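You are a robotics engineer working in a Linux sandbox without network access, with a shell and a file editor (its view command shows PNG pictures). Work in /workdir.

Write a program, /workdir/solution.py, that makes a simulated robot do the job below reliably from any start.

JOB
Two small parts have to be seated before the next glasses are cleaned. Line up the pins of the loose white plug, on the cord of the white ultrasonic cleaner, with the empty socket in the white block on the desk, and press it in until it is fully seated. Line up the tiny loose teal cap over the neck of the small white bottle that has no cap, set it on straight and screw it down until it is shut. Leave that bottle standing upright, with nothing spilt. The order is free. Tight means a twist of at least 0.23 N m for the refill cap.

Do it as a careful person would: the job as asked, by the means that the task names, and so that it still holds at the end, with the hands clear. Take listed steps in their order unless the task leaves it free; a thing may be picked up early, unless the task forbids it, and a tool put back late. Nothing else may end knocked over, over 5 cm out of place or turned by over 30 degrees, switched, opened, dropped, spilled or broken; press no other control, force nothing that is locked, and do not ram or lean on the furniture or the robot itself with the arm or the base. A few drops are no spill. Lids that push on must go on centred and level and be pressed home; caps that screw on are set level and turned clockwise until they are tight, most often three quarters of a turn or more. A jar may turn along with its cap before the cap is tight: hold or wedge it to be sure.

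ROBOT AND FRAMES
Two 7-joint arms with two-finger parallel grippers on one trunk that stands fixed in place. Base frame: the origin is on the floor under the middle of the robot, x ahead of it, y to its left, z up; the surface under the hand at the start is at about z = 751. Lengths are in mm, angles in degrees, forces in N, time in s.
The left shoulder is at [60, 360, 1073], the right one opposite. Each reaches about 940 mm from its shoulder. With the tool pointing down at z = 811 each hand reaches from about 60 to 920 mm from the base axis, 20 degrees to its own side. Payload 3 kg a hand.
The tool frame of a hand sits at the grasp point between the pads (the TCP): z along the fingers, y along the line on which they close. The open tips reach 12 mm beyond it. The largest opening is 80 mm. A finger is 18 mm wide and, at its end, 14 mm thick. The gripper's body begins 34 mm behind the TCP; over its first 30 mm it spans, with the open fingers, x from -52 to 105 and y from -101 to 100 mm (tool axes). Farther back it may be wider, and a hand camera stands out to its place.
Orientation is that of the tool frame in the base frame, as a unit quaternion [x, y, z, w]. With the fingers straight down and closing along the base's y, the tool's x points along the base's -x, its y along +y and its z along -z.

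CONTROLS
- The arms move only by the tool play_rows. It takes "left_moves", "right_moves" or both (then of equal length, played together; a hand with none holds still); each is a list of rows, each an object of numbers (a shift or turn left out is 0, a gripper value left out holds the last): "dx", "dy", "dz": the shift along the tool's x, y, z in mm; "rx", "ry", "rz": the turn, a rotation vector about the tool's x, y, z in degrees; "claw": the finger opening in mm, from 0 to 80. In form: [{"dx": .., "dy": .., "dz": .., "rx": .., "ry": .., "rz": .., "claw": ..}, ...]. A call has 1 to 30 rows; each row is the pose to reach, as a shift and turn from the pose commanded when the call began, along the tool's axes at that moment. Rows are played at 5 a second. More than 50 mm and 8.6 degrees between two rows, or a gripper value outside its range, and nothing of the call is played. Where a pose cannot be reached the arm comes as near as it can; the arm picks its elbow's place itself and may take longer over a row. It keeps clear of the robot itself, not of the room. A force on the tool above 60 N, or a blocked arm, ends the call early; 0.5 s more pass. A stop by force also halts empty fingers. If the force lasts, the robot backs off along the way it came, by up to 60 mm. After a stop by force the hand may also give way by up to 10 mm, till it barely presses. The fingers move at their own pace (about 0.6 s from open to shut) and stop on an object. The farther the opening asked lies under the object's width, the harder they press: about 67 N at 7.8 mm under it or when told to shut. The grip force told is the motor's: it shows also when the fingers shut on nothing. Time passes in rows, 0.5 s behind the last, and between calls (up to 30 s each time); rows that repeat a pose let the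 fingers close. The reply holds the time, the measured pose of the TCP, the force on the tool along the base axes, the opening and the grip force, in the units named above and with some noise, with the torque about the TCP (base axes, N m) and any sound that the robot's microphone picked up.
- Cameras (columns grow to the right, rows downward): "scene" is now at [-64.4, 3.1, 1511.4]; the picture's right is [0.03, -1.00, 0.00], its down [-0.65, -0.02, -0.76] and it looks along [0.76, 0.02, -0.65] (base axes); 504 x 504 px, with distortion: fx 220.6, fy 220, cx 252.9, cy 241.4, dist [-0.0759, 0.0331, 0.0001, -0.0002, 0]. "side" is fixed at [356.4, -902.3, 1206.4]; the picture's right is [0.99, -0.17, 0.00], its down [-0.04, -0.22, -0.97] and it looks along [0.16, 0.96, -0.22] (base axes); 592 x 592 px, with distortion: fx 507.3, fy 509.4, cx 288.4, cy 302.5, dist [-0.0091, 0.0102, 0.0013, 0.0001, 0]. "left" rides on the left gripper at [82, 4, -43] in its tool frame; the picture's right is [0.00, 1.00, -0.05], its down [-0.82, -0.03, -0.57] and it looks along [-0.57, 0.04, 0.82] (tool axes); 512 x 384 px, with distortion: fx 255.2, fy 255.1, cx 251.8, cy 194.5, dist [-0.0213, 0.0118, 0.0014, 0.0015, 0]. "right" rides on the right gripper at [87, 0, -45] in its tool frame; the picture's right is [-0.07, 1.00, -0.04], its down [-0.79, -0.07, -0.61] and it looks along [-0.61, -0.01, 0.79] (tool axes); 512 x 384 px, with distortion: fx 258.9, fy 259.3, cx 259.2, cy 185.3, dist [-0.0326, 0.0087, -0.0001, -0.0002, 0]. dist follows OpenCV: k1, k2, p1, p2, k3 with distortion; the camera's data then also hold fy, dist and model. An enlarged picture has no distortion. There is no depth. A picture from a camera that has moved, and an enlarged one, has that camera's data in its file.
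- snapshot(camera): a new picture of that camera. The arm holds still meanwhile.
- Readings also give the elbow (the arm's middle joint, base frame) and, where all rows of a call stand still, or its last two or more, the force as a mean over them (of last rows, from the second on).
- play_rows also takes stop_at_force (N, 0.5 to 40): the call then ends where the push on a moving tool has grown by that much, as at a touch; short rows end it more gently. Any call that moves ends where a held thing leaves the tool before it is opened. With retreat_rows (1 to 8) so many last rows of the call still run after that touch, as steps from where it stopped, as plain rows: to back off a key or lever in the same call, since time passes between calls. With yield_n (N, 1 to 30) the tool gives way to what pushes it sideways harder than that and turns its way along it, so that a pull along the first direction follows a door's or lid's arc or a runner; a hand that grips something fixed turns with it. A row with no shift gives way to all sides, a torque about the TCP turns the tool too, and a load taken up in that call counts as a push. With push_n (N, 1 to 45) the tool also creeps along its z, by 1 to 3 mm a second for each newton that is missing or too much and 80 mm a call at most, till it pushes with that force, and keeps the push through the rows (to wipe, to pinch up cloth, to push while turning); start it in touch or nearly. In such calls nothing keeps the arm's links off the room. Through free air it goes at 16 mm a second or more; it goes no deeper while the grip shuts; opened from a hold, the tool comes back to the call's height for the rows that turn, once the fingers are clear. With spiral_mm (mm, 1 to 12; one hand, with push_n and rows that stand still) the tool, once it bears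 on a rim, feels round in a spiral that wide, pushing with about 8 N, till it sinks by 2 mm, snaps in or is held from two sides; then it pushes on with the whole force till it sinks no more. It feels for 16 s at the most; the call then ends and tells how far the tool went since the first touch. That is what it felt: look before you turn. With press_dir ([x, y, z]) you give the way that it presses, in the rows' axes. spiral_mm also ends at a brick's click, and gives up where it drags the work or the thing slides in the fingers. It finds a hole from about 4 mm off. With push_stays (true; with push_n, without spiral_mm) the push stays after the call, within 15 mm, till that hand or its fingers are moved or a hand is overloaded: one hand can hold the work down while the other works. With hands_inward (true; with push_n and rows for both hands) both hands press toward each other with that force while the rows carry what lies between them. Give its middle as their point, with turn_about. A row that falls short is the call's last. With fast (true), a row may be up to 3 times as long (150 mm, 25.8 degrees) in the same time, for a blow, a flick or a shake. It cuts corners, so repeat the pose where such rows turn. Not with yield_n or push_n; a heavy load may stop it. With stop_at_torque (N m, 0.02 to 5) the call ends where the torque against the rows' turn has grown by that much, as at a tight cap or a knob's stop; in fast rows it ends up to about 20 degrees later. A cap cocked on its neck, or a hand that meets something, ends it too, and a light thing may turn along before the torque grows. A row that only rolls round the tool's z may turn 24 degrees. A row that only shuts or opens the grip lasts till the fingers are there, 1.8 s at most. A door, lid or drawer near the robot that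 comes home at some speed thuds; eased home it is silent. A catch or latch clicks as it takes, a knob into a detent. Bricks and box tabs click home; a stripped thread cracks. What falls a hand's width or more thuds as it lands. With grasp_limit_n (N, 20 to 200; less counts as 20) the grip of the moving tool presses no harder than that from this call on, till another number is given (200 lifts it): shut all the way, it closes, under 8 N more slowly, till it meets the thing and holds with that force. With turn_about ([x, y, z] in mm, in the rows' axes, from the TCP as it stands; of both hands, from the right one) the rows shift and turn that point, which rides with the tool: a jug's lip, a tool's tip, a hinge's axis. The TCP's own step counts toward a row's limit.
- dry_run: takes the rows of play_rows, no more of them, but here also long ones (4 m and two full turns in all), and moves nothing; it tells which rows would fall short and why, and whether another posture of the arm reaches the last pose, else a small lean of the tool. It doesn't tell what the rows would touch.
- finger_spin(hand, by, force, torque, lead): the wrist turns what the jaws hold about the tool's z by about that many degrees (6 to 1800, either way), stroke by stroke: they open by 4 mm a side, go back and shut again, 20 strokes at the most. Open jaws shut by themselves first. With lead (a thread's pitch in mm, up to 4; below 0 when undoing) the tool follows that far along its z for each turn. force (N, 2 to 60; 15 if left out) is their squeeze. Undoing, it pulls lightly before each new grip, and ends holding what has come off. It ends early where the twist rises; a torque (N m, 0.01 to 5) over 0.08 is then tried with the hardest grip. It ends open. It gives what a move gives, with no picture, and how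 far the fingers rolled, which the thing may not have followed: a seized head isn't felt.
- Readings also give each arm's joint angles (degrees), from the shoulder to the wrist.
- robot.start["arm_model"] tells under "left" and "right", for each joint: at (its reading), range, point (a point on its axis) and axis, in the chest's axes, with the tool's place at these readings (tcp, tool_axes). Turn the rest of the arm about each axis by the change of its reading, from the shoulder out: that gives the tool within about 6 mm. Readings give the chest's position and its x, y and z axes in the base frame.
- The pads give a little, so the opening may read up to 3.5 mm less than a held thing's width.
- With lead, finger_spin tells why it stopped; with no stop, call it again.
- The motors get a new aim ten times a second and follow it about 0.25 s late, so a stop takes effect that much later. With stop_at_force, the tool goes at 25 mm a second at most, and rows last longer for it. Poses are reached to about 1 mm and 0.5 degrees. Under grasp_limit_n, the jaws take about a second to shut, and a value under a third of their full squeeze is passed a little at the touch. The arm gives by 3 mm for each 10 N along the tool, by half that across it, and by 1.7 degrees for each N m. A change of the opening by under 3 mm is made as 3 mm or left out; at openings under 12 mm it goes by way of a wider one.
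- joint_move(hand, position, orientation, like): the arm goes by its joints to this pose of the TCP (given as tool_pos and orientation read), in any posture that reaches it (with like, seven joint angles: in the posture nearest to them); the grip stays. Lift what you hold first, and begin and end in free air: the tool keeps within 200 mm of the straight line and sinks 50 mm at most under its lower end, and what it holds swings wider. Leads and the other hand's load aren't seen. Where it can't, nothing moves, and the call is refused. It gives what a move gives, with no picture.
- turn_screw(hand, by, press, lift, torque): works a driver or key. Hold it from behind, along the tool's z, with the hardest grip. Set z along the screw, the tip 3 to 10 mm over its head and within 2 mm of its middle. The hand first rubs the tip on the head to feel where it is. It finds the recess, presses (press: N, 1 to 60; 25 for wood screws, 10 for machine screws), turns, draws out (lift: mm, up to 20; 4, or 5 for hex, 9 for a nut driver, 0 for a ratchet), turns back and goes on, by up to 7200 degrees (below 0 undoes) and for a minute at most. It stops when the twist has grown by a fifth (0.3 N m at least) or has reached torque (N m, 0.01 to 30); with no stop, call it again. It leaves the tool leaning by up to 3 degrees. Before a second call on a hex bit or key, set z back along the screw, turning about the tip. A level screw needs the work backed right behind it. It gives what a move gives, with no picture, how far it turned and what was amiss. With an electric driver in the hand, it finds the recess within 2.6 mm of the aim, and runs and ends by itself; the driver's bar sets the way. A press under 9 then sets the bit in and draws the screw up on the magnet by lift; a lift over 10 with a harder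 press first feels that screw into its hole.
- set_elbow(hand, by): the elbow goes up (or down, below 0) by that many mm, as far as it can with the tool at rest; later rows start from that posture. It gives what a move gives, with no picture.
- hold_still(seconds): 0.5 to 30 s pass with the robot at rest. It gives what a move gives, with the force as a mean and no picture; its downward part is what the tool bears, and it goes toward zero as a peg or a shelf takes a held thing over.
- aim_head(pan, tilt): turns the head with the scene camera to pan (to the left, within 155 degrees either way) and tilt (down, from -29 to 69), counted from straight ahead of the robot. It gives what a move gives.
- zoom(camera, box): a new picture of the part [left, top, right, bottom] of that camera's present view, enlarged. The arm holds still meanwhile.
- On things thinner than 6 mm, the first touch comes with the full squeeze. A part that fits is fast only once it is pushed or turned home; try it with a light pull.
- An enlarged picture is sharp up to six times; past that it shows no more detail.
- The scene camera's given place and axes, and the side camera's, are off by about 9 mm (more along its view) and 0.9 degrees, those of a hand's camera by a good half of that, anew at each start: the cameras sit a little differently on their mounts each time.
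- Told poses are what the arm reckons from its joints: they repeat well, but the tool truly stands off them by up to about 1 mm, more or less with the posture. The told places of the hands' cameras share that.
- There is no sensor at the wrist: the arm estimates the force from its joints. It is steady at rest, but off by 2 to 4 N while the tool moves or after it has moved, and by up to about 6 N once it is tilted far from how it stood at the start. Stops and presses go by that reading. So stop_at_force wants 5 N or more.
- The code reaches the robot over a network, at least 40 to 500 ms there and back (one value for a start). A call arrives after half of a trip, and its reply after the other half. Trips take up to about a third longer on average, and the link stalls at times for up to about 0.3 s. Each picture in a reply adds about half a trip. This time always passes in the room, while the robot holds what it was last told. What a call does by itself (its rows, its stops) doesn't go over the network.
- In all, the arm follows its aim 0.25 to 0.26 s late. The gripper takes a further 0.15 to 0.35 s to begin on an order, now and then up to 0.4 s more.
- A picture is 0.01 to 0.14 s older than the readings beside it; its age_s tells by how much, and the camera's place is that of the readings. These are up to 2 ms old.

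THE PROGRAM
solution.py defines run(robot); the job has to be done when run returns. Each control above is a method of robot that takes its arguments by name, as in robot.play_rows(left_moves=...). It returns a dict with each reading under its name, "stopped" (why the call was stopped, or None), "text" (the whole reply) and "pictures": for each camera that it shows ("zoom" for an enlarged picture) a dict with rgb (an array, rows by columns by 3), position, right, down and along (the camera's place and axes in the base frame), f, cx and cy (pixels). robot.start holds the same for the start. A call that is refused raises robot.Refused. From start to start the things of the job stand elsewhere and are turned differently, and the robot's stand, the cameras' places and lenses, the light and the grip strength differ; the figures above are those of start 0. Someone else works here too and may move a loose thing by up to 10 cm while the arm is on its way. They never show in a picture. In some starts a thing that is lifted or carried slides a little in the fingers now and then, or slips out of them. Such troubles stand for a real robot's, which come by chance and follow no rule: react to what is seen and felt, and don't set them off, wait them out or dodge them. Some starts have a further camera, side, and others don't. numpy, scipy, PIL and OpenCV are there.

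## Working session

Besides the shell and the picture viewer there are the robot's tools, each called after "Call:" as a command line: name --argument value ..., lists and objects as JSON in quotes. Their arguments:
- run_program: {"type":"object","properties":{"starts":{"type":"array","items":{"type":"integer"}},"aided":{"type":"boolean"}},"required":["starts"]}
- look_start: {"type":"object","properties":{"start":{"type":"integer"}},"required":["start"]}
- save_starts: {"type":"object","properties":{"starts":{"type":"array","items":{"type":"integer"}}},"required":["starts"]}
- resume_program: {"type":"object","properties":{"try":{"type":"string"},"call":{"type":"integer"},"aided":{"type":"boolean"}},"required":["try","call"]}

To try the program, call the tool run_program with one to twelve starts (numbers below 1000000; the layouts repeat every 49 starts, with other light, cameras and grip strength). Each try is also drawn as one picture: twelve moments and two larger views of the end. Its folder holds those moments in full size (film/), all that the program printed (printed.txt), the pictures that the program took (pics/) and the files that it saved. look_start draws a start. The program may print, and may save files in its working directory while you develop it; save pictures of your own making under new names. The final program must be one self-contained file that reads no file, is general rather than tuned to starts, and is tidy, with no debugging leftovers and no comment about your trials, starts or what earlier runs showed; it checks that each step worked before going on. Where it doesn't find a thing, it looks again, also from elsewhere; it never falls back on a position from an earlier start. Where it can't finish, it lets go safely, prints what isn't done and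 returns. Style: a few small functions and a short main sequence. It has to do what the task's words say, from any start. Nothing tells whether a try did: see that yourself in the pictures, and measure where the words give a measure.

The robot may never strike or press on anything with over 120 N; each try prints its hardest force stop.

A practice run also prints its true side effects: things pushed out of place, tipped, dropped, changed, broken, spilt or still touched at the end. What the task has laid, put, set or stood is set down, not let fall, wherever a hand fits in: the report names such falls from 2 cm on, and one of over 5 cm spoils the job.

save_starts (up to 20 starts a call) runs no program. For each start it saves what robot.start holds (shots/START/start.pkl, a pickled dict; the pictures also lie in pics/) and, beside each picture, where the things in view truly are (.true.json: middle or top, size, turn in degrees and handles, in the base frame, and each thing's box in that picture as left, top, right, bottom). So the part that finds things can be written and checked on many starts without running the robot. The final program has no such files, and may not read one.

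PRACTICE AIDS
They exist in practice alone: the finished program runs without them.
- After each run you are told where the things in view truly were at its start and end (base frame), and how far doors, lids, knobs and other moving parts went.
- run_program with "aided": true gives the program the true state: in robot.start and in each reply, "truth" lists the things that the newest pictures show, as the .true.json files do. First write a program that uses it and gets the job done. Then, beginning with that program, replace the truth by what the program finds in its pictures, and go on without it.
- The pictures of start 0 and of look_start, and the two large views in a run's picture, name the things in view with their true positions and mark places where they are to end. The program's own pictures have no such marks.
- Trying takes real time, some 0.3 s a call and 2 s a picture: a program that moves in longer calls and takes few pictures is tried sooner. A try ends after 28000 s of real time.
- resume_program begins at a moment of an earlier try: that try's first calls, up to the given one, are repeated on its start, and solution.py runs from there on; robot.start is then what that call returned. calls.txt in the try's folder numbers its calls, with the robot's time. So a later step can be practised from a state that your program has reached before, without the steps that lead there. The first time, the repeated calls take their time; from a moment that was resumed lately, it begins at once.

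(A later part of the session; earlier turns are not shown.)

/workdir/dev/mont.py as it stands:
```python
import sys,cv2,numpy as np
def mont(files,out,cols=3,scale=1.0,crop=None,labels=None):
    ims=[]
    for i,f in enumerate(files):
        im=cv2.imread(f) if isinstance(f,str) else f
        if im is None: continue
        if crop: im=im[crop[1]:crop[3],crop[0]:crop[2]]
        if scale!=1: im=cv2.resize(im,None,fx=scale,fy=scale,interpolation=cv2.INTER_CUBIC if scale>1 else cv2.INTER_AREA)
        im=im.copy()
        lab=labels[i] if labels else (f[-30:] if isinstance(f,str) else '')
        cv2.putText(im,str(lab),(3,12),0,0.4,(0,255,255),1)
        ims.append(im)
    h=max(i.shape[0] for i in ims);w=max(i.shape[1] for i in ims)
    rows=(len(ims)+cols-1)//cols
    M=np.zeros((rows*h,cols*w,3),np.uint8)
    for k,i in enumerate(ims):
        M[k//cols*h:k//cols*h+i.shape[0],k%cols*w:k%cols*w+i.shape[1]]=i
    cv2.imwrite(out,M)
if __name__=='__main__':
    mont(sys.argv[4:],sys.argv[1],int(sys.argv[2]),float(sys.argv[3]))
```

Call:
run_program --starts '[14213,15314,16415,17516,18617,19718,20819,21920,23021,24122,25223,26324]'

```text
start 14213: the program ran to its end; ended at 529 s after 381 calls; force stops 0; side effects: none; picture: runs/101_start14213/film.png
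truly, at the start (base frame, mm): ultrasonic cleaner plug middle [569.0, -3.0, 768.0], turned 23.0 degrees; socket middle [849.0, -128.0, 827.0], turned -88.0 degrees; refill bottle middle [513.0, -113.0, 799.0], turned -179.0 degrees; cleaner start button middle [591.0, 200.0, 831.0], slid to -0.0 (shut 0.0, open 2.0); cleaner lid middle [651.0, 261.0, 840.0], turned to -0.0 degrees (shut 0.0, open 98.0); keyboard middle [866.0, 224.0, 1036.0], turned -88.0 degrees; ultrasonic cleaner middle [640.0, 261.0, 790.0], turned -88.0 degrees; ultrasonic cleaner cord middle [662.0, 7.0, 773.0]; reading glasses middle [788.0, 166.0, 771.0], turned -80.0 degrees; refill cap middle [452.0, -20.0, 755.0], turned -102.0 degrees; reading glasses right temple middle [863.0, 245.0, 770.0], turned to 0.0 degrees (shut 88.0, open 0.0); lens brush middle [673.0, 425.0, 755.0], turned -18.0 degrees
truly, at the end (base frame, mm): ultrasonic cleaner plug middle [835.0, -128.0, 827.0], turned -88.0 degrees; socket middle [849.0, -128.0, 827.0], turned -88.0 degrees; refill bottle middle [514.0, -107.0, 799.0], turned -180.0 degrees; refill cap middle [583.0, 561.0, 848.0], turned -88.0 degrees; measuring jug middle [423.0, 640.0, 820.0], turned -88.0 degrees
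truly, parts that move: cleaner start button slides from 0 (shut) to 2 (open) mm: -0 at the start, -0 to -0 on the way, -0 at the end; cleaner lid turns from 0 (shut) to 98 (open) degrees: -0 at the start, -0 to -0 on the way, -0 at the end; reading glasses right temple turns from 88 (shut) to 0 (open) degrees: 0 at the start, 0 to 0 on the way, 0 at the end; reading glasses left temple turns from 84 (shut) to 0 (open) degrees: 0 at the start, 0 to 0 on the way, 0 at the end; desk lamp switch slides from 0 (shut) to 2 (open) mm: -0 at the start, -0 to -0 on the way, -0 at the end; computer power button slides from 0 (shut) to 2 (open) mm: -0 at the start, -0 to -0 on the way, -0 at the end; top pedestal drawer slides from 0 (shut) to 455 (open) mm: 0 at the start, 0 to 0 on the way, 0 at the end; middle pedestal drawer slides from 0 (shut) to 455 (open) mm: 0 at the start, 0 to 0 on the way, 0 at the end

start 15314: the program ran to its end; ended at 695 s after 484 calls; force stops 0; side effects: none; picture: runs/101_start15314/film.png
truly, at the start (base frame, mm): ultrasonic cleaner plug middle [875.0, -63.0, 770.0], turned 113.0 degrees; socket middle [944.0, -211.0, 829.0], turned -93.0 degrees; refill bottle middle [481.0, 60.0, 801.0], turned 136.0 degrees; cleaner start button middle [713.0, 136.0, 833.0], slid to -0.0 (shut 0.0, open 2.0); cleaner lid middle [777.0, 193.0, 842.0], turned to -0.0 degrees (shut 0.0, open 98.0)
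truly, at the end (base frame, mm): ultrasonic cleaner plug middle [931.0, -210.0, 829.0], turned -93.0 degrees; socket middle [944.0, -211.0, 829.0], turned -93.0 degrees; refill bottle middle [485.0, 61.0, 801.0], turned 135.0 degrees; measuring jug middle [569.0, 612.0, 821.0], turned -58.0 degrees
truly, parts that move: cleaner start button slides from 0 (shut) to 2 (open) mm: -0 at the start, -0 to -0 on the way, -0 at the end; cleaner lid turns from 0 (shut) to 98 (open) degrees: -0 at the start, -0 to -0 on the way, -0 at the end; reading glasses left temple turns from 84 (shut) to 0 (open) degrees: 0 at the start, 0 to 0 on the way, 0 at the end; reading glasses right temple turns from 88 (shut) to 0 (open) degrees: 0 at the start, 0 to 0 on the way, 0 at the end; desk lamp switch slides from 0 (shut) to 2 (open) mm: -0 at the start, -0 to -0 on the way, -0 at the end; top pedestal drawer slides from 0 (shut) to 455 (open) mm: 0 at the start, 0 to 0 on the way, 0 at the end; computer power button slides from 0 (shut) to 2 (open) mm: -0 at the start, -0 to -0 on the way, -0 at the end; middle pedestal drawer slides from 0 (shut) to 455 (open) mm: 0 at the start, 0 to 0 on the way, 0 at the end
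plug_in, try 1: the plug is not in the socket

start 16415: the program ran to its end; ended at 813 s after 483 calls; force stops 0; side effects: none; picture: runs/101_start16415/film.png
truly, at the start (base frame, mm): ultrasonic cleaner plug middle [590.0, -28.0, 773.0], turned -134.0 degrees; socket middle [845.0, -198.0, 831.0], turned -86.0 degrees; refill bottle middle [306.0, 183.0, 803.0], turned 168.0 degrees; cleaner lid middle [633.0, 183.0, 845.0], turned to -0.0 degrees (shut 0.0, open 98.0); keyboard middle [834.0, 110.0, 1041.0], turned -95.0 degrees; cleaner start button middle [576.0, 119.0, 835.0], slid to -0.0 (shut 0.0, open 2.0); ultrasonic cleaner middle [622.0, 183.0, 794.0], turned -86.0 degrees; refill cap middle [555.0, 468.0, 852.0], turned -111.0 degrees; refill cap middle [455.0, -96.0, 759.0], turned -89.0 degrees; ultrasonic cleaner cord middle [654.0, -8.0, 803.0]; empty refill bottle middle [555.0, 468.0, 805.0], turned -111.0 degrees; lens brush middle [687.0, 353.0, 759.0], turned -26.0 degrees
truly, at the end (base frame, mm): ultrasonic cleaner plug middle [831.0, -199.0, 831.0], turned -85.0 degrees; socket middle [845.0, -198.0, 831.0], turned -86.0 degrees; refill bottle middle [310.0, 186.0, 803.0], turned 164.0 degrees; refill cap middle [555.0, 468.0, 852.0], turned -111.0 degrees; measuring jug middle [382.0, 492.0, 824.0], turned -65.0 degrees; empty refill bottle middle [555.0, 468.0, 805.0], turned -111.0 degrees
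truly, parts that move: cleaner lid turns from 0 (shut) to 98 (open) degrees: -0 at the start, -0 to -0 on the way, -0 at the end; cleaner start button slides from 0 (shut) to 2 (open) mm: -0 at the start, -0 to -0 on the way, -0 at the end; reading glasses left temple turns from 84 (shut) to 0 (open) degrees: 0 at the start, 0 to 0 on the way, 0 at the end; reading glasses right temple turns from 88 (shut) to 0 (open) degrees: 0 at the start, 0 to 0 on the way, 0 at the end; monitor screen turns from 0 (shut) to 15 (open) degrees: -0 at the start, -0 to -0 on the way, -0 at the end; desk lamp switch slides from 0 (shut) to 2 (open) mm: -0 at the start, -0 to -0 on the way, -0 at the end; top pedestal drawer slides from 0 (shut) to 455 (open) mm: 0 at the start, 0 to 0 on the way, 0 at the end; middle pedestal drawer slides from 0 (shut) to 455 (open) mm: 0 at the start, 0 to 0 on the way, 0 at the end
plug_in, try 1: the plug did not go home

start 17516: the program ran to its end; ended at 931 s after 543 calls; force stops 0; side effects: none; picture: runs/101_start17516/film.png
truly, at the start (base frame, mm): ultrasonic cleaner plug middle [866.0, 55.0, 760.0], turned -35.0 degrees; socket middle [952.0, -49.0, 819.0], turned -85.0 degrees; refill bottle middle [497.0, 328.0, 791.0], turned -36.0 degrees; cleaner start button middle [678.0, 265.0, 823.0], slid to -0.0 (shut 0.0, open 2.0); cleaner lid middle [734.0, 330.0, 832.0], turned to -0.0 degrees (shut 0.0, open 98.0); ultrasonic cleaner middle [723.0, 329.0, 781.0], turned -85.0 degrees; refill cap middle [564.0, 40.0, 746.0], turned -80.0 degrees
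truly, at the end (base frame, mm): ultrasonic cleaner plug middle [938.0, -50.0, 819.0], turned -85.0 degrees; socket middle [952.0, -49.0, 819.0], turned -85.0 degrees; refill bottle middle [496.0, 328.0, 791.0], turned -37.0 degrees; refill cap middle [496.0, 328.0, 838.0], turned 110.0 degrees
truly, parts that move: cleaner start button slides from 0 (shut) to 2 (open) mm: -0 at the start, -0 to -0 on the way, -0 at the end; cleaner lid turns from 0 (shut) to 98 (open) degrees: -0 at the start, -0 to -0 on the way, -0 at the end; reading glasses left temple turns from 84 (shut) to 0 (open) degrees: 0 at the start, 0 to 0 on the way, 0 at the end; desk lamp switch slides from 0 (shut) to 2 (open) mm: -0 at the start, -0 to -0 on the way, -0 at the end; reading glasses right temple turns from 88 (shut) to 0 (open) degrees: 0 at the start, 0 to 0 on the way, 0 at the end; computer power button slides from 0 (shut) to 2 (open) mm: -0 at the start, -0 to -0 on the way, -0 at the end; top pedestal drawer slides from 0 (shut) to 455 (open) mm: 0 at the start, 0 to 0 on the way, 0 at the end; middle pedestal drawer slides from 0 (shut) to 455 (open) mm: 0 at the start, 0 to 0 on the way, 0 at the end
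plug_in, try 1: the plug has turned in the fingers

start 18617: the program ran to its end; ended at 636 s after 449 calls; force stops 0; side effects: none; picture: runs/101_start18617/film.png
truly, at the start (base frame, mm): ultrasonic cleaner plug middle [829.0, 50.0, 770.0], turned 70.0 degrees; socket middle [917.0, -78.0, 829.0], turned -86.0 degrees; refill bottle middle [561.0, 285.0, 801.0], turned 112.0 degrees; cleaner lid middle [706.0, 304.0, 842.0], turned to -0.0 degrees (shut 0.0, open 98.0); cleaner start button middle [649.0, 240.0, 833.0], slid to -0.0 (shut 0.0, open 2.0); keyboard middle [889.0, 246.0, 1039.0], turned -84.0 degrees; ultrasonic cleaner middle [695.0, 304.0, 792.0], turned -86.0 degrees; refill cap middle [615.0, 608.0, 850.0], turned -102.0 degrees; refill cap middle [523.0, 17.0, 757.0], turned -88.0 degrees; lens brush middle [697.0, 532.0, 758.0], turned 3.0 degrees; empty refill bottle middle [615.0, 608.0, 803.0], turned -102.0 degrees; reading glasses middle [852.0, 215.0, 771.0], turned -78.0 degrees; ultrasonic cleaner cord middle [800.0, 63.0, 762.0]; measuring jug middle [446.0, 631.0, 822.0], turned -103.0 degrees; reading glasses right temple middle [918.0, 289.0, 770.0], turned to 0.0 degrees (shut 88.0, open 0.0)
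truly, at the end (base frame, mm): ultrasonic cleaner plug middle [904.0, -79.0, 829.0], turned -86.0 degrees; socket middle [917.0, -78.0, 829.0], turned -86.0 degrees; refill bottle middle [560.0, 287.0, 801.0], turned 107.0 degrees; measuring jug middle [446.0, 631.0, 822.0], turned -103.0 degrees; refill cap middle [615.0, 608.0, 850.0], turned -102.0 degrees; refill cap middle [560.0, 287.0, 849.0], turned 81.0 degrees
truly, parts that move: cleaner lid turns from 0 (shut) to 98 (open) degrees: -0 at the start, -0 to -0 on the way, -0 at the end; cleaner start button slides from 0 (shut) to 2 (open) mm: -0 at the start, -0 to -0 on the way, -0 at the end; reading glasses right temple turns from 88 (shut) to 0 (open) degrees: 0 at the start, 0 to 0 on the way, 0 at the end; reading glasses left temple turns from 84 (shut) to 0 (open) degrees: 0 at the start, 0 to 0 on the way, 0 at the end; desk lamp switch slides from 0 (shut) to 2 (open) mm: -0 at the start, -0 to -0 on the way, -0 at the end; top pedestal drawer slides from 0 (shut) to 455 (open) mm: 0 at the start, 0 to 0 on the way, 0 at the end; computer power button slides from 0 (shut) to 2 (open) mm: -0 at the start, -0 to -0 on the way, -0 at the end; middle pedestal drawer slides from 0 (shut) to 455 (open) mm: 0 at the start, 0 to 0 on the way, 0 at the end

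start 19718: the program ran to its end; ended at 611 s after 390 calls; force stops 0; side effects: none; picture: runs/101_start19718/film.png
truly, at the start (base frame, mm): ultrasonic cleaner plug middle [671.0, -83.0, 771.0], turned 159.0 degrees; socket middle [900.0, -235.0, 828.0], turned -94.0 degrees; refill bottle middle [485.0, 1.0, 800.0], turned -146.0 degrees; cleaner start button middle [675.0, 115.0, 832.0], slid to -0.0 (shut 0.0, open 2.0); cleaner lid middle [740.0, 171.0, 842.0], turned to -0.0 degrees (shut 0.0, open 98.0); ultrasonic cleaner middle [729.0, 172.0, 791.0], turned -94.0 degrees; keyboard middle [927.0, 90.0, 1038.0], turned -87.0 degrees; ultrasonic cleaner cord middle [737.0, -44.0, 786.0]; refill cap middle [527.0, -82.0, 756.0], turned -47.0 degrees
truly, at the end (base frame, mm): ultrasonic cleaner plug middle [886.0, -234.0, 828.0], turned -94.0 degrees; socket middle [900.0, -235.0, 828.0], turned -94.0 degrees; refill bottle middle [487.0, 2.0, 800.0], turned -146.0 degrees; measuring jug middle [550.0, 570.0, 821.0], turned -94.0 degrees
truly, parts that move: cleaner start button slides from 0 (shut) to 2 (open) mm: -0 at the start, -0 to -0 on the way, -0 at the end; cleaner lid turns from 0 (shut) to 98 (open) degrees: -0 at the start, -0 to -0 on the way, -0 at the end; reading glasses left temple turns from 84 (shut) to 0 (open) degrees: 0 at the start, 0 to 0 on the way, 0 at the end; desk lamp switch slides from 0 (shut) to 2 (open) mm: -0 at the start, -0 to -0 on the way, -0 at the end; top pedestal drawer slides from 0 (shut) to 455 (open) mm: 0 at the start, 0 to 0 on the way, 0 at the end; reading glasses right temple turns from 88 (shut) to 0 (open) degrees: 0 at the start, 0 to 0 on the way, 0 at the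 end; middle pedestal drawer slides from 0 (shut) to 455 (open) mm: 0 at the start, 0 to 0 on the way, 0 at the end

start 20819: the program ran to its end; ended at 765 s after 422 calls; force stops 0; side effects: none; picture: runs/101_start20819/film.png
truly, at the start (base frame, mm): ultrasonic cleaner plug middle [621.0, -76.0, 780.0], turned -66.0 degrees; socket middle [841.0, -188.0, 837.0], turned -96.0 degrees; refill bottle middle [349.0, -60.0, 809.0], turned 92.0 degrees; cleaner lid middle [694.0, 223.0, 850.0], turned to -0.0 degrees (shut 0.0, open 98.0); keyboard middle [865.0, 136.0, 1047.0], turned -94.0 degrees; cleaner start button middle [627.0, 169.0, 841.0], slid to -0.0 (shut 0.0, open 2.0); ultrasonic cleaner middle [683.0, 224.0, 800.0], turned -96.0 degrees; reading glasses middle [814.0, 111.0, 782.0], turned -88.0 degrees; lens brush middle [744.0, 379.0, 765.0], turned -52.0 degrees; ultrasonic cleaner cord middle [652.0, -31.0, 785.0]; refill cap middle [655.0, 532.0, 858.0], turned -94.0 degrees; reading glasses right temple middle [903.0, 183.0, 781.0], turned to 0.0 degrees (shut 88.0, open 0.0); computer power button middle [1006.0, 255.0, 904.0], slid to -0.0 (shut 0.0, open 2.0); empty refill bottle middle [655.0, 532.0, 811.0], turned -94.0 degrees; upper controller button middle [852.0, 464.0, 806.0], slid to -0.0 (shut 0.0, open 2.0); refill cap middle [470.0, -45.0, 764.0], turned -80.0 degrees
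truly, at the end (base frame, mm): ultrasonic cleaner plug middle [827.0, -187.0, 837.0], turned -97.0 degrees; socket middle [841.0, -188.0, 837.0], turned -96.0 degrees; refill bottle middle [352.0, -61.0, 809.0], turned 92.0 degrees; refill cap middle [655.0, 532.0, 858.0], turned -94.0 degrees; measuring jug middle [534.0, 678.0, 830.0], turned -114.0 degrees
truly, parts that move: cleaner lid turns from 0 (shut) to 98 (open) degrees: -0 at the start, -0 to -0 on the way, -0 at the end; cleaner start button slides from 0 (shut) to 2 (open) mm: -0 at the start, -0 to -0 on the way, -0 at the end; reading glasses right temple turns from 88 (shut) to 0 (open) degrees: 0 at the start, 0 to 0 on the way, 0 at the end; computer power button slides from 0 (shut) to 2 (open) mm: -0 at the start, -0 to -0 on the way, -0 at the end; upper controller button slides from 0 (shut) to 2 (open) mm: -0 at the start, -0 to -0 on the way, -0 at the end; reading glasses left temple turns from 84 (shut) to 0 (open) degrees: 0 at the start, 0 to 0 on the way, 0 at the end; desk lamp switch slides from 0 (shut) to 2 (open) mm: -0 at the start, -0 to -0 on the way, -0 at the end; top pedestal drawer slides from 0 (shut) to 455 (open) mm: 0 at the start, 0 to 0 on the way, 0 at the end

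start 21920: the program ran to its end; ended at 606 s after 419 calls; force stops 0; side effects: none; picture: runs/101_start21920/film.png
truly, at the start (base frame, mm): ultrasonic cleaner plug middle [689.0, 0.0, 763.0], turned 109.0 degrees; socket middle [919.0, -172.0, 820.0], turned -91.0 degrees; refill bottle middle [505.0, 48.0, 792.0], turned 152.0 degrees; cleaner start button middle [676.0, 166.0, 824.0], slid to -0.0 (shut 0.0, open 2.0); cleaner lid middle [738.0, 226.0, 834.0], turned to -0.0 degrees (shut 0.0, open 98.0); keyboard middle [916.0, 139.0, 1030.0], turned -90.0 degrees; ultrasonic cleaner middle [727.0, 226.0, 783.0], turned -91.0 degrees; ultrasonic cleaner cord middle [757.0, -6.0, 772.0]; reading glasses middle [876.0, 125.0, 762.0], turned -83.0 degrees; refill cap middle [536.0, -66.0, 748.0], turned -110.0 degrees
truly, at the end (base frame, mm): ultrasonic cleaner plug middle [906.0, -172.0, 820.0], turned -91.0 degrees; socket middle [919.0, -172.0, 820.0], turned -91.0 degrees; refill bottle middle [506.0, 51.0, 792.0], turned 153.0 degrees; measuring jug middle [502.0, 658.0, 813.0], turned -38.0 degrees; refill cap middle [666.0, 534.0, 841.0], turned -137.0 degrees
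truly, parts that move: cleaner start button slides from 0 (shut) to 2 (open) mm: -0 at the start, -0 to -0 on the way, -0 at the end; cleaner lid turns from 0 (shut) to 98 (open) degrees: -0 at the start, -0 to -0 on the way, -0 at the end; reading glasses left temple turns from 84 (shut) to 0 (open) degrees: 0 at the start, 0 to 0 on the way, 0 at the end; desk lamp switch slides from 0 (shut) to 2 (open) mm: -0 at the start, -0 to -0 on the way, -0 at the end; reading glasses right temple turns from 88 (shut) to 0 (open) degrees: 0 at the start, 0 to 0 on the way, 0 at the end; top pedestal drawer slides from 0 (shut) to 455 (open) mm: 0 at the start, 0 to 0 on the way, 0 at the end; computer power button slides from 0 (shut) to 2 (open) mm: -0 at the start, -0 to -0 on the way, -0 at the end; monitor power button slides from 0 (shut) to 2 (open) mm: -0 at the start, -0 to -0 on the way, -0 at the end

start 23021: the program ran to its end; ended at 6833 s after 3938 calls; force stops 0; side effects: none; picture: runs/101_start23021/film.png
truly, at the start (base frame, mm): ultrasonic cleaner plug middle [696.0, 25.0, 773.0], turned 76.0 degrees; socket middle [984.0, -152.0, 830.0], turned -90.0 degrees; refill bottle middle [555.0, 117.0, 802.0], turned 36.0 degrees; cleaner start button middle [739.0, 185.0, 834.0], slid to -0.0 (shut 0.0, open 2.0); cleaner lid middle [801.0, 245.0, 843.0], turned to -0.0 degrees (shut 0.0, open 98.0); keyboard middle [980.0, 173.0, 1040.0], turned -88.0 degrees; ultrasonic cleaner middle [790.0, 245.0, 792.0], turned -90.0 degrees; ultrasonic cleaner cord middle [796.0, 17.0, 776.0]; refill cap middle [729.0, 540.0, 851.0], turned -77.0 degrees; refill cap middle [607.0, -40.0, 757.0], turned -94.0 degrees
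truly, at the end (base frame, mm): ultrasonic cleaner plug middle [789.0, -40.0, 773.0], turned 108.0 degrees; socket middle [984.0, -152.0, 830.0], turned -90.0 degrees; refill bottle middle [554.0, 123.0, 802.0], turned 30.0 degrees; measuring jug middle [543.0, 626.0, 822.0], turned -104.0 degrees
truly, parts that move: cleaner start button slides from 0 (shut) to 2 (open) mm: -0 at the start, -0 to -0 on the way, -0 at the end; cleaner lid turns from 0 (shut) to 98 (open) degrees: -0 at the start, -0 to -0 on the way, -0 at the end; reading glasses left temple turns from 84 (shut) to 0 (open) degrees: 0 at the start, 0 to 0 on the way, 0 at the end; desk lamp switch slides from 0 (shut) to 2 (open) mm: -0 at the start, -0 to -0 on the way, -0 at the end; reading glasses right temple turns from 88 (shut) to 0 (open) degrees: 0 at the start, 0 to 0 on the way, 0 at the end; top pedestal drawer slides from 0 (shut) to 455 (open) mm: 0 at the start, 0 to 0 on the way, 0 at the end; computer power button slides from 0 (shut) to 2 (open) mm: -0 at the start, -0 to -0 on the way, -0 at the end; middle pedestal drawer slides from 0 (shut) to 455 (open) mm: 0 at the start, 0 to 0 on the way, 0 at the end
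plug_in, try 1: the plug could not be laid within reach
plug_in, try 2: the plug could not be laid within reach
plug_in, try 3: the plug could not be laid within reach
plug_in, try 4: the plug could not be laid within reach
plug_in, try 5: the plug could not be laid within reach
plug_in, try 6: the plug could not be laid within reach
plug_in, try 7: the plug could not be laid within reach
plug_in, try 8: the plug could not be laid within reach
plug_in, try 9: the plug could not be laid within reach
plug_in, try 10: the plug could not be laid within reach
plug_in, try 11: the plug could not be laid within reach
plug_in, try 12: the plug was not found
Not done: the plug is not seated in the socket.

start 24122: the program ran to its end; ended at 761 s after 509 calls; force stops 0; side effects: none; picture: runs/101_start24122/film.png
truly, at the start (base frame, mm): ultrasonic cleaner plug middle [669.0, 83.0, 764.0], turned 107.0 degrees; socket middle [937.0, -76.0, 821.0], turned -84.0 degrees; refill bottle middle [546.0, 194.0, 793.0], turned -57.0 degrees; cleaner start button middle [656.0, 232.0, 825.0], slid to -0.0 (shut 0.0, open 2.0); cleaner lid middle [711.0, 298.0, 834.0], turned to -0.0 degrees (shut 0.0, open 98.0); ultrasonic cleaner middle [700.0, 297.0, 783.0], turned -84.0 degrees; refill cap middle [609.0, 580.0, 842.0], turned -74.0 degrees; refill cap middle [551.0, -9.0, 748.0], turned -123.0 degrees
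truly, at the end (base frame, mm): ultrasonic cleaner plug middle [923.0, -77.0, 821.0], turned -85.0 degrees; socket middle [937.0, -76.0, 821.0], turned -84.0 degrees; refill bottle middle [545.0, 196.0, 793.0], turned -58.0 degrees; refill cap middle [609.0, 580.0, 842.0], turned -74.0 degrees; measuring jug middle [456.0, 659.0, 813.0], turned -84.0 degrees
truly, parts that move: cleaner start button slides from 0 (shut) to 2 (open) mm: -0 at the start, -0 to -0 on the way, -0 at the end; cleaner lid turns from 0 (shut) to 98 (open) degrees: -0 at the start, -0 to -0 on the way, -0 at the end; reading glasses left temple turns from 84 (shut) to 0 (open) degrees: 0 at the start, 0 to 0 on the way, 0 at the end; desk lamp switch slides from 0 (shut) to 2 (open) mm: -0 at the start, -0 to -0 on the way, -0 at the end; reading glasses right temple turns from 88 (shut) to 0 (open) degrees: 0 at the start, 0 to 0 on the way, 0 at the end; top pedestal drawer slides from 0 (shut) to 455 (open) mm: 0 at the start, 0 to 0 on the way, 0 at the end; middle pedestal drawer slides from 0 (shut) to 455 (open) mm: 0 at the start, 0 to 0 on the way, 0 at the end; computer power button slides from 0 (shut) to 2 (open) mm: -0 at the start, -0 to -0 on the way, -0 at the end
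plug_in, try 1: the pins did not find the holes
shut_bottle, try 1: what the hand carried slipped out or got caught

start 25223: the program ran to its end; ended at 860 s after 511 calls; force stops 1, the hardest at 62 N; side effects: none; picture: runs/101_start25223/film.png
truly, at the start (base frame, mm): ultrasonic cleaner plug middle [580.0, 34.0, 760.0], turned -103.0 degrees; socket middle [825.0, -130.0, 819.0], turned -86.0 degrees; refill bottle middle [426.0, 176.0, 791.0], turned 172.0 degrees; cleaner lid middle [614.0, 252.0, 832.0], turned to -0.0 degrees (shut 0.0, open 98.0); cleaner start button middle [556.0, 188.0, 823.0], slid to -0.0 (shut 0.0, open 2.0); refill cap middle [535.0, 534.0, 840.0], turned -61.0 degrees; ultrasonic cleaner middle [603.0, 251.0, 781.0], turned -86.0 degrees; keyboard middle [797.0, 194.0, 1027.0], turned -84.0 degrees; empty refill bottle middle [535.0, 534.0, 792.0], turned -61.0 degrees; lens brush middle [627.0, 499.0, 746.0], turned -66.0 degrees; ultrasonic cleaner cord middle [590.0, 60.0, 778.0]; measuring jug middle [337.0, 615.0, 811.0], turned -77.0 degrees; reading glasses middle [755.0, 162.0, 762.0], turned -78.0 degrees; funnel middle [519.0, 635.0, 768.0], turned -78.0 degrees; computer power button middle [916.0, 334.0, 885.0], slid to -0.0 (shut 0.0, open 2.0)
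truly, at the end (base frame, mm): ultrasonic cleaner plug middle [811.0, -131.0, 819.0], turned -85.0 degrees; socket middle [825.0, -130.0, 819.0], turned -86.0 degrees; refill bottle middle [426.0, 178.0, 791.0], turned 173.0 degrees; refill cap middle [535.0, 534.0, 840.0], turned -61.0 degrees; measuring jug middle [337.0, 615.0, 811.0], turned -77.0 degrees; empty refill bottle middle [535.0, 534.0, 792.0], turned -61.0 degrees
truly, parts that move: cleaner lid turns from 0 (shut) to 98 (open) degrees: -0 at the start, -0 to -0 on the way, -0 at the end; cleaner start button slides from 0 (shut) to 2 (open) mm: -0 at the start, -0 to -0 on the way, -0 at the end; computer power button slides from 0 (shut) to 2 (open) mm: -0 at the start, -0 to -0 on the way, -0 at the end; reading glasses left temple turns from 84 (shut) to 0 (open) degrees: 0 at the start, 0 to 0 on the way, 0 at the end; desk lamp switch slides from 0 (shut) to 2 (open) mm: -0 at the start, -0 to -0 on the way, -0 at the end; reading glasses right temple turns from 88 (shut) to 0 (open) degrees: 0 at the start, 0 to 0 on the way, 0 at the end; monitor screen turns from 0 (shut) to 15 (open) degrees: -0 at the start, -0 to -0 on the way, -0 at the end; top pedestal drawer slides from 0 (shut) to 455 (open) mm: 0 at the start, 0 to 0 on the way, 0 at the end

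start 26324: the program ran to its end; ended at 578 s after 424 calls; force stops 0; side effects: none; picture: runs/101_start26324/film.png
truly, at the start (base frame, mm): ultrasonic cleaner plug middle [691.0, 81.0, 775.0], turned 76.0 degrees; socket middle [794.0, -134.0, 834.0], turned -92.0 degrees; refill bottle middle [432.0, 53.0, 806.0], turned -68.0 degrees; cleaner start button middle [559.0, 210.0, 838.0], slid to -0.0 (shut 0.0, open 2.0); cleaner lid middle [622.0, 268.0, 847.0], turned to -0.0 degrees (shut 0.0, open 98.0); keyboard middle [799.0, 191.0, 1043.0], turned -90.0 degrees; ultrasonic cleaner middle [611.0, 268.0, 797.0], turned -92.0 degrees; refill cap middle [560.0, 568.0, 855.0], turned -69.0 degrees; refill cap middle [403.0, -1.0, 762.0], turned -55.0 degrees; reading glasses middle [756.0, 164.0, 777.0], turned -84.0 degrees; ultrasonic cleaner cord middle [692.0, 50.0, 767.0]; empty refill bottle middle [560.0, 568.0, 808.0], turned -69.0 degrees
truly, at the end (base frame, mm): ultrasonic cleaner plug middle [781.0, -133.0, 834.0], turned -91.0 degrees; socket middle [794.0, -134.0, 834.0], turned -92.0 degrees; refill bottle middle [428.0, 50.0, 806.0], turned -76.0 degrees; refill cap middle [560.0, 568.0, 855.0], turned -69.0 degrees; measuring jug middle [420.0, 660.0, 827.0], turned -92.0 degrees; empty refill bottle middle [560.0, 568.0, 808.0], turned -69.0 degrees
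truly, parts that move: cleaner start button slides from 0 (shut) to 2 (open) mm: -0 at the start, -0 to -0 on the way, -0 at the end; cleaner lid turns from 0 (shut) to 98 (open) degrees: -0 at the start, -0 to -0 on the way, -0 at the end; reading glasses left temple turns from 84 (shut) to 0 (open) degrees: 0 at the start, 0 to 0 on the way, 0 at the end; desk lamp switch slides from 0 (shut) to 2 (open) mm: -0 at the start, -0 to -0 on the way, -0 at the end; top pedestal drawer slides from 0 (shut) to 455 (open) mm: 0 at the start, 0 to 0 on the way, 0 at the end; computer power button slides from 0 (shut) to 2 (open) mm: -0 at the start, -0 to -0 on the way, -0 at the end; reading glasses right temple turns from 88 (shut) to 0 (open) degrees: 0 at the start, 0 to 0 on the way, 0 at the end; middle pedestal drawer slides from 0 (shut) to 455 (open) mm: 0 at the start, 0 to 0 on the way, 0 at the end
```

```bash
cd /workdir && python dev/judge.py 101; cat dev/mk.sh dev/mkr.sh; cat dev/t9.py; ls dev; ls runs | grep -E "start(40|89|138|187|236|285|334|383|432|481|530|579)$"
```

```text
101_start14213 bottle 0.54 cap 0.82 rim height 93.8
101_start15314 bottle 0.86 cap 0.99 rim height 92.5
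101_start16415 bottle 0.86 cap 0.99 rim height 92.6
101_start17516 bottle 0.31 cap 0.42 rim height 88.8
101_start18617 bottle 0.85 cap 0.99 rim height 91.8
101_start19718 bottle 0.86 cap 0.98 rim height 90.8
101_start20819 bottle 0.87 cap 0.99 rim height 91.9
101_start21920 bottle 0.62 cap 0.99 rim height 88.1
101_start23021 bottle 0.86 cap 0.99 rim height 91.4
101_start24122 bottle 0.85 cap 0.99 rim height 90.9
101_start25223 bottle 0.84 cap 0.99 rim height 90.4
101_start26324 bottle 0.86 cap 0.99 rim height 91.1
#!/bin/bash
# mk.sh test-file [src parts...]
cd /workdir; t=$1; cat src/[a-y]_*.py dev/aid.py $t > solution.py
#!/bin/bash
# mkr.sh test-file run-folder [index of the plug state]
cd /workdir; dev/mk.sh $1
python - $2 ${3:-0} >> solution.py <<'PY'
import sys,pickle
D=pickle.load(open(f'/workdir/runs/{sys.argv[1]}/data.pkl','rb'))
print('DESK=',D['desk'].tolist()); print('CORR=',{k:v.tolist() for k,v in D['corr'].items()})
if 'cord' in D:
    e=D['cord'][int(sys.argv[2])]; print('BOTTLE0=',[[float(x) for x in p] for p in e['boxes']['bottle']])
    if 'plug' in e: print('PLUG0=np.array(',e['plug'].tolist(),')'); print('CORD0=np.array(',e['r'].round(1).tolist(),')')
PY
_run=run
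def run(robot):
    attempt(_run,robot); cell=CELL[0]
    if cell.room.desk is not None: cell.view(cell.room.at(-400,200,40),380)
    T=tr()
    if T: log('NOTE CAP',np.subtract(T['refill cap']['centre'],T['refill bottle']['centre']),'PLUG',np.subtract(T[PN[0]]['centre'],T['socket']['centre']))
    finish(cell)
a.py
af.py
aid.py
al.py
allc.py
base0.py
base1.py
cord0.pkl
cord1.pkl
cord13.pkl
cord17.pkl
cord18.pkl
cord20.pkl
cord22.pkl
cord23.pkl
cord28.pkl
cord3.pkl
cord32.pkl
cord33.pkl
cord34.pkl
cord35.pkl
cord36.pkl
cord37.pkl
cord38.pkl
cord39.pkl
cord4.pkl
cord40.pkl
cord42.pkl
cord43.pkl
cord44.pkl
cord45.pkl
cord46.pkl
cord48.pkl
cord8.pkl
cord9.pkl
cords.py
drift.py
ds.py
ed.py
hd.py
ih.py
judge.py
kin0.py
last.py
layout.py
lint.py
mk.sh
mkr.sh
mont.py
off.py
ov.py
pa.sh
par.sh
pic.py
pics.py
pinch.py
plot.py
res.sh
rod.py
rod2.py
rod3.py
rod4.py
rod5.py
rod6.py
rod8.py
rod9.py
s2.sh
s3.py
s4.py
sp.py
sum.py
t1.py
t10.py
t11.py
t12.py
t13.py
t14.py
t15.py
t16.py
t17.py
t18.py
t19.py
t2.py
t3.py
t4.py
t5.py
t6.py
t7.py
t8.py
t9.py
t_cap.py
t_help.py
t_hook.py
t_plug.py
t_two.py
tc.py
tidy.sh
tops.py
tpl.py
truth.py
v.py
w.py
x_lib.py
029_start138
047_start40
048_start40
049_start40
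050_start40
051_start40
052_start40
081_start383
090_start530
```

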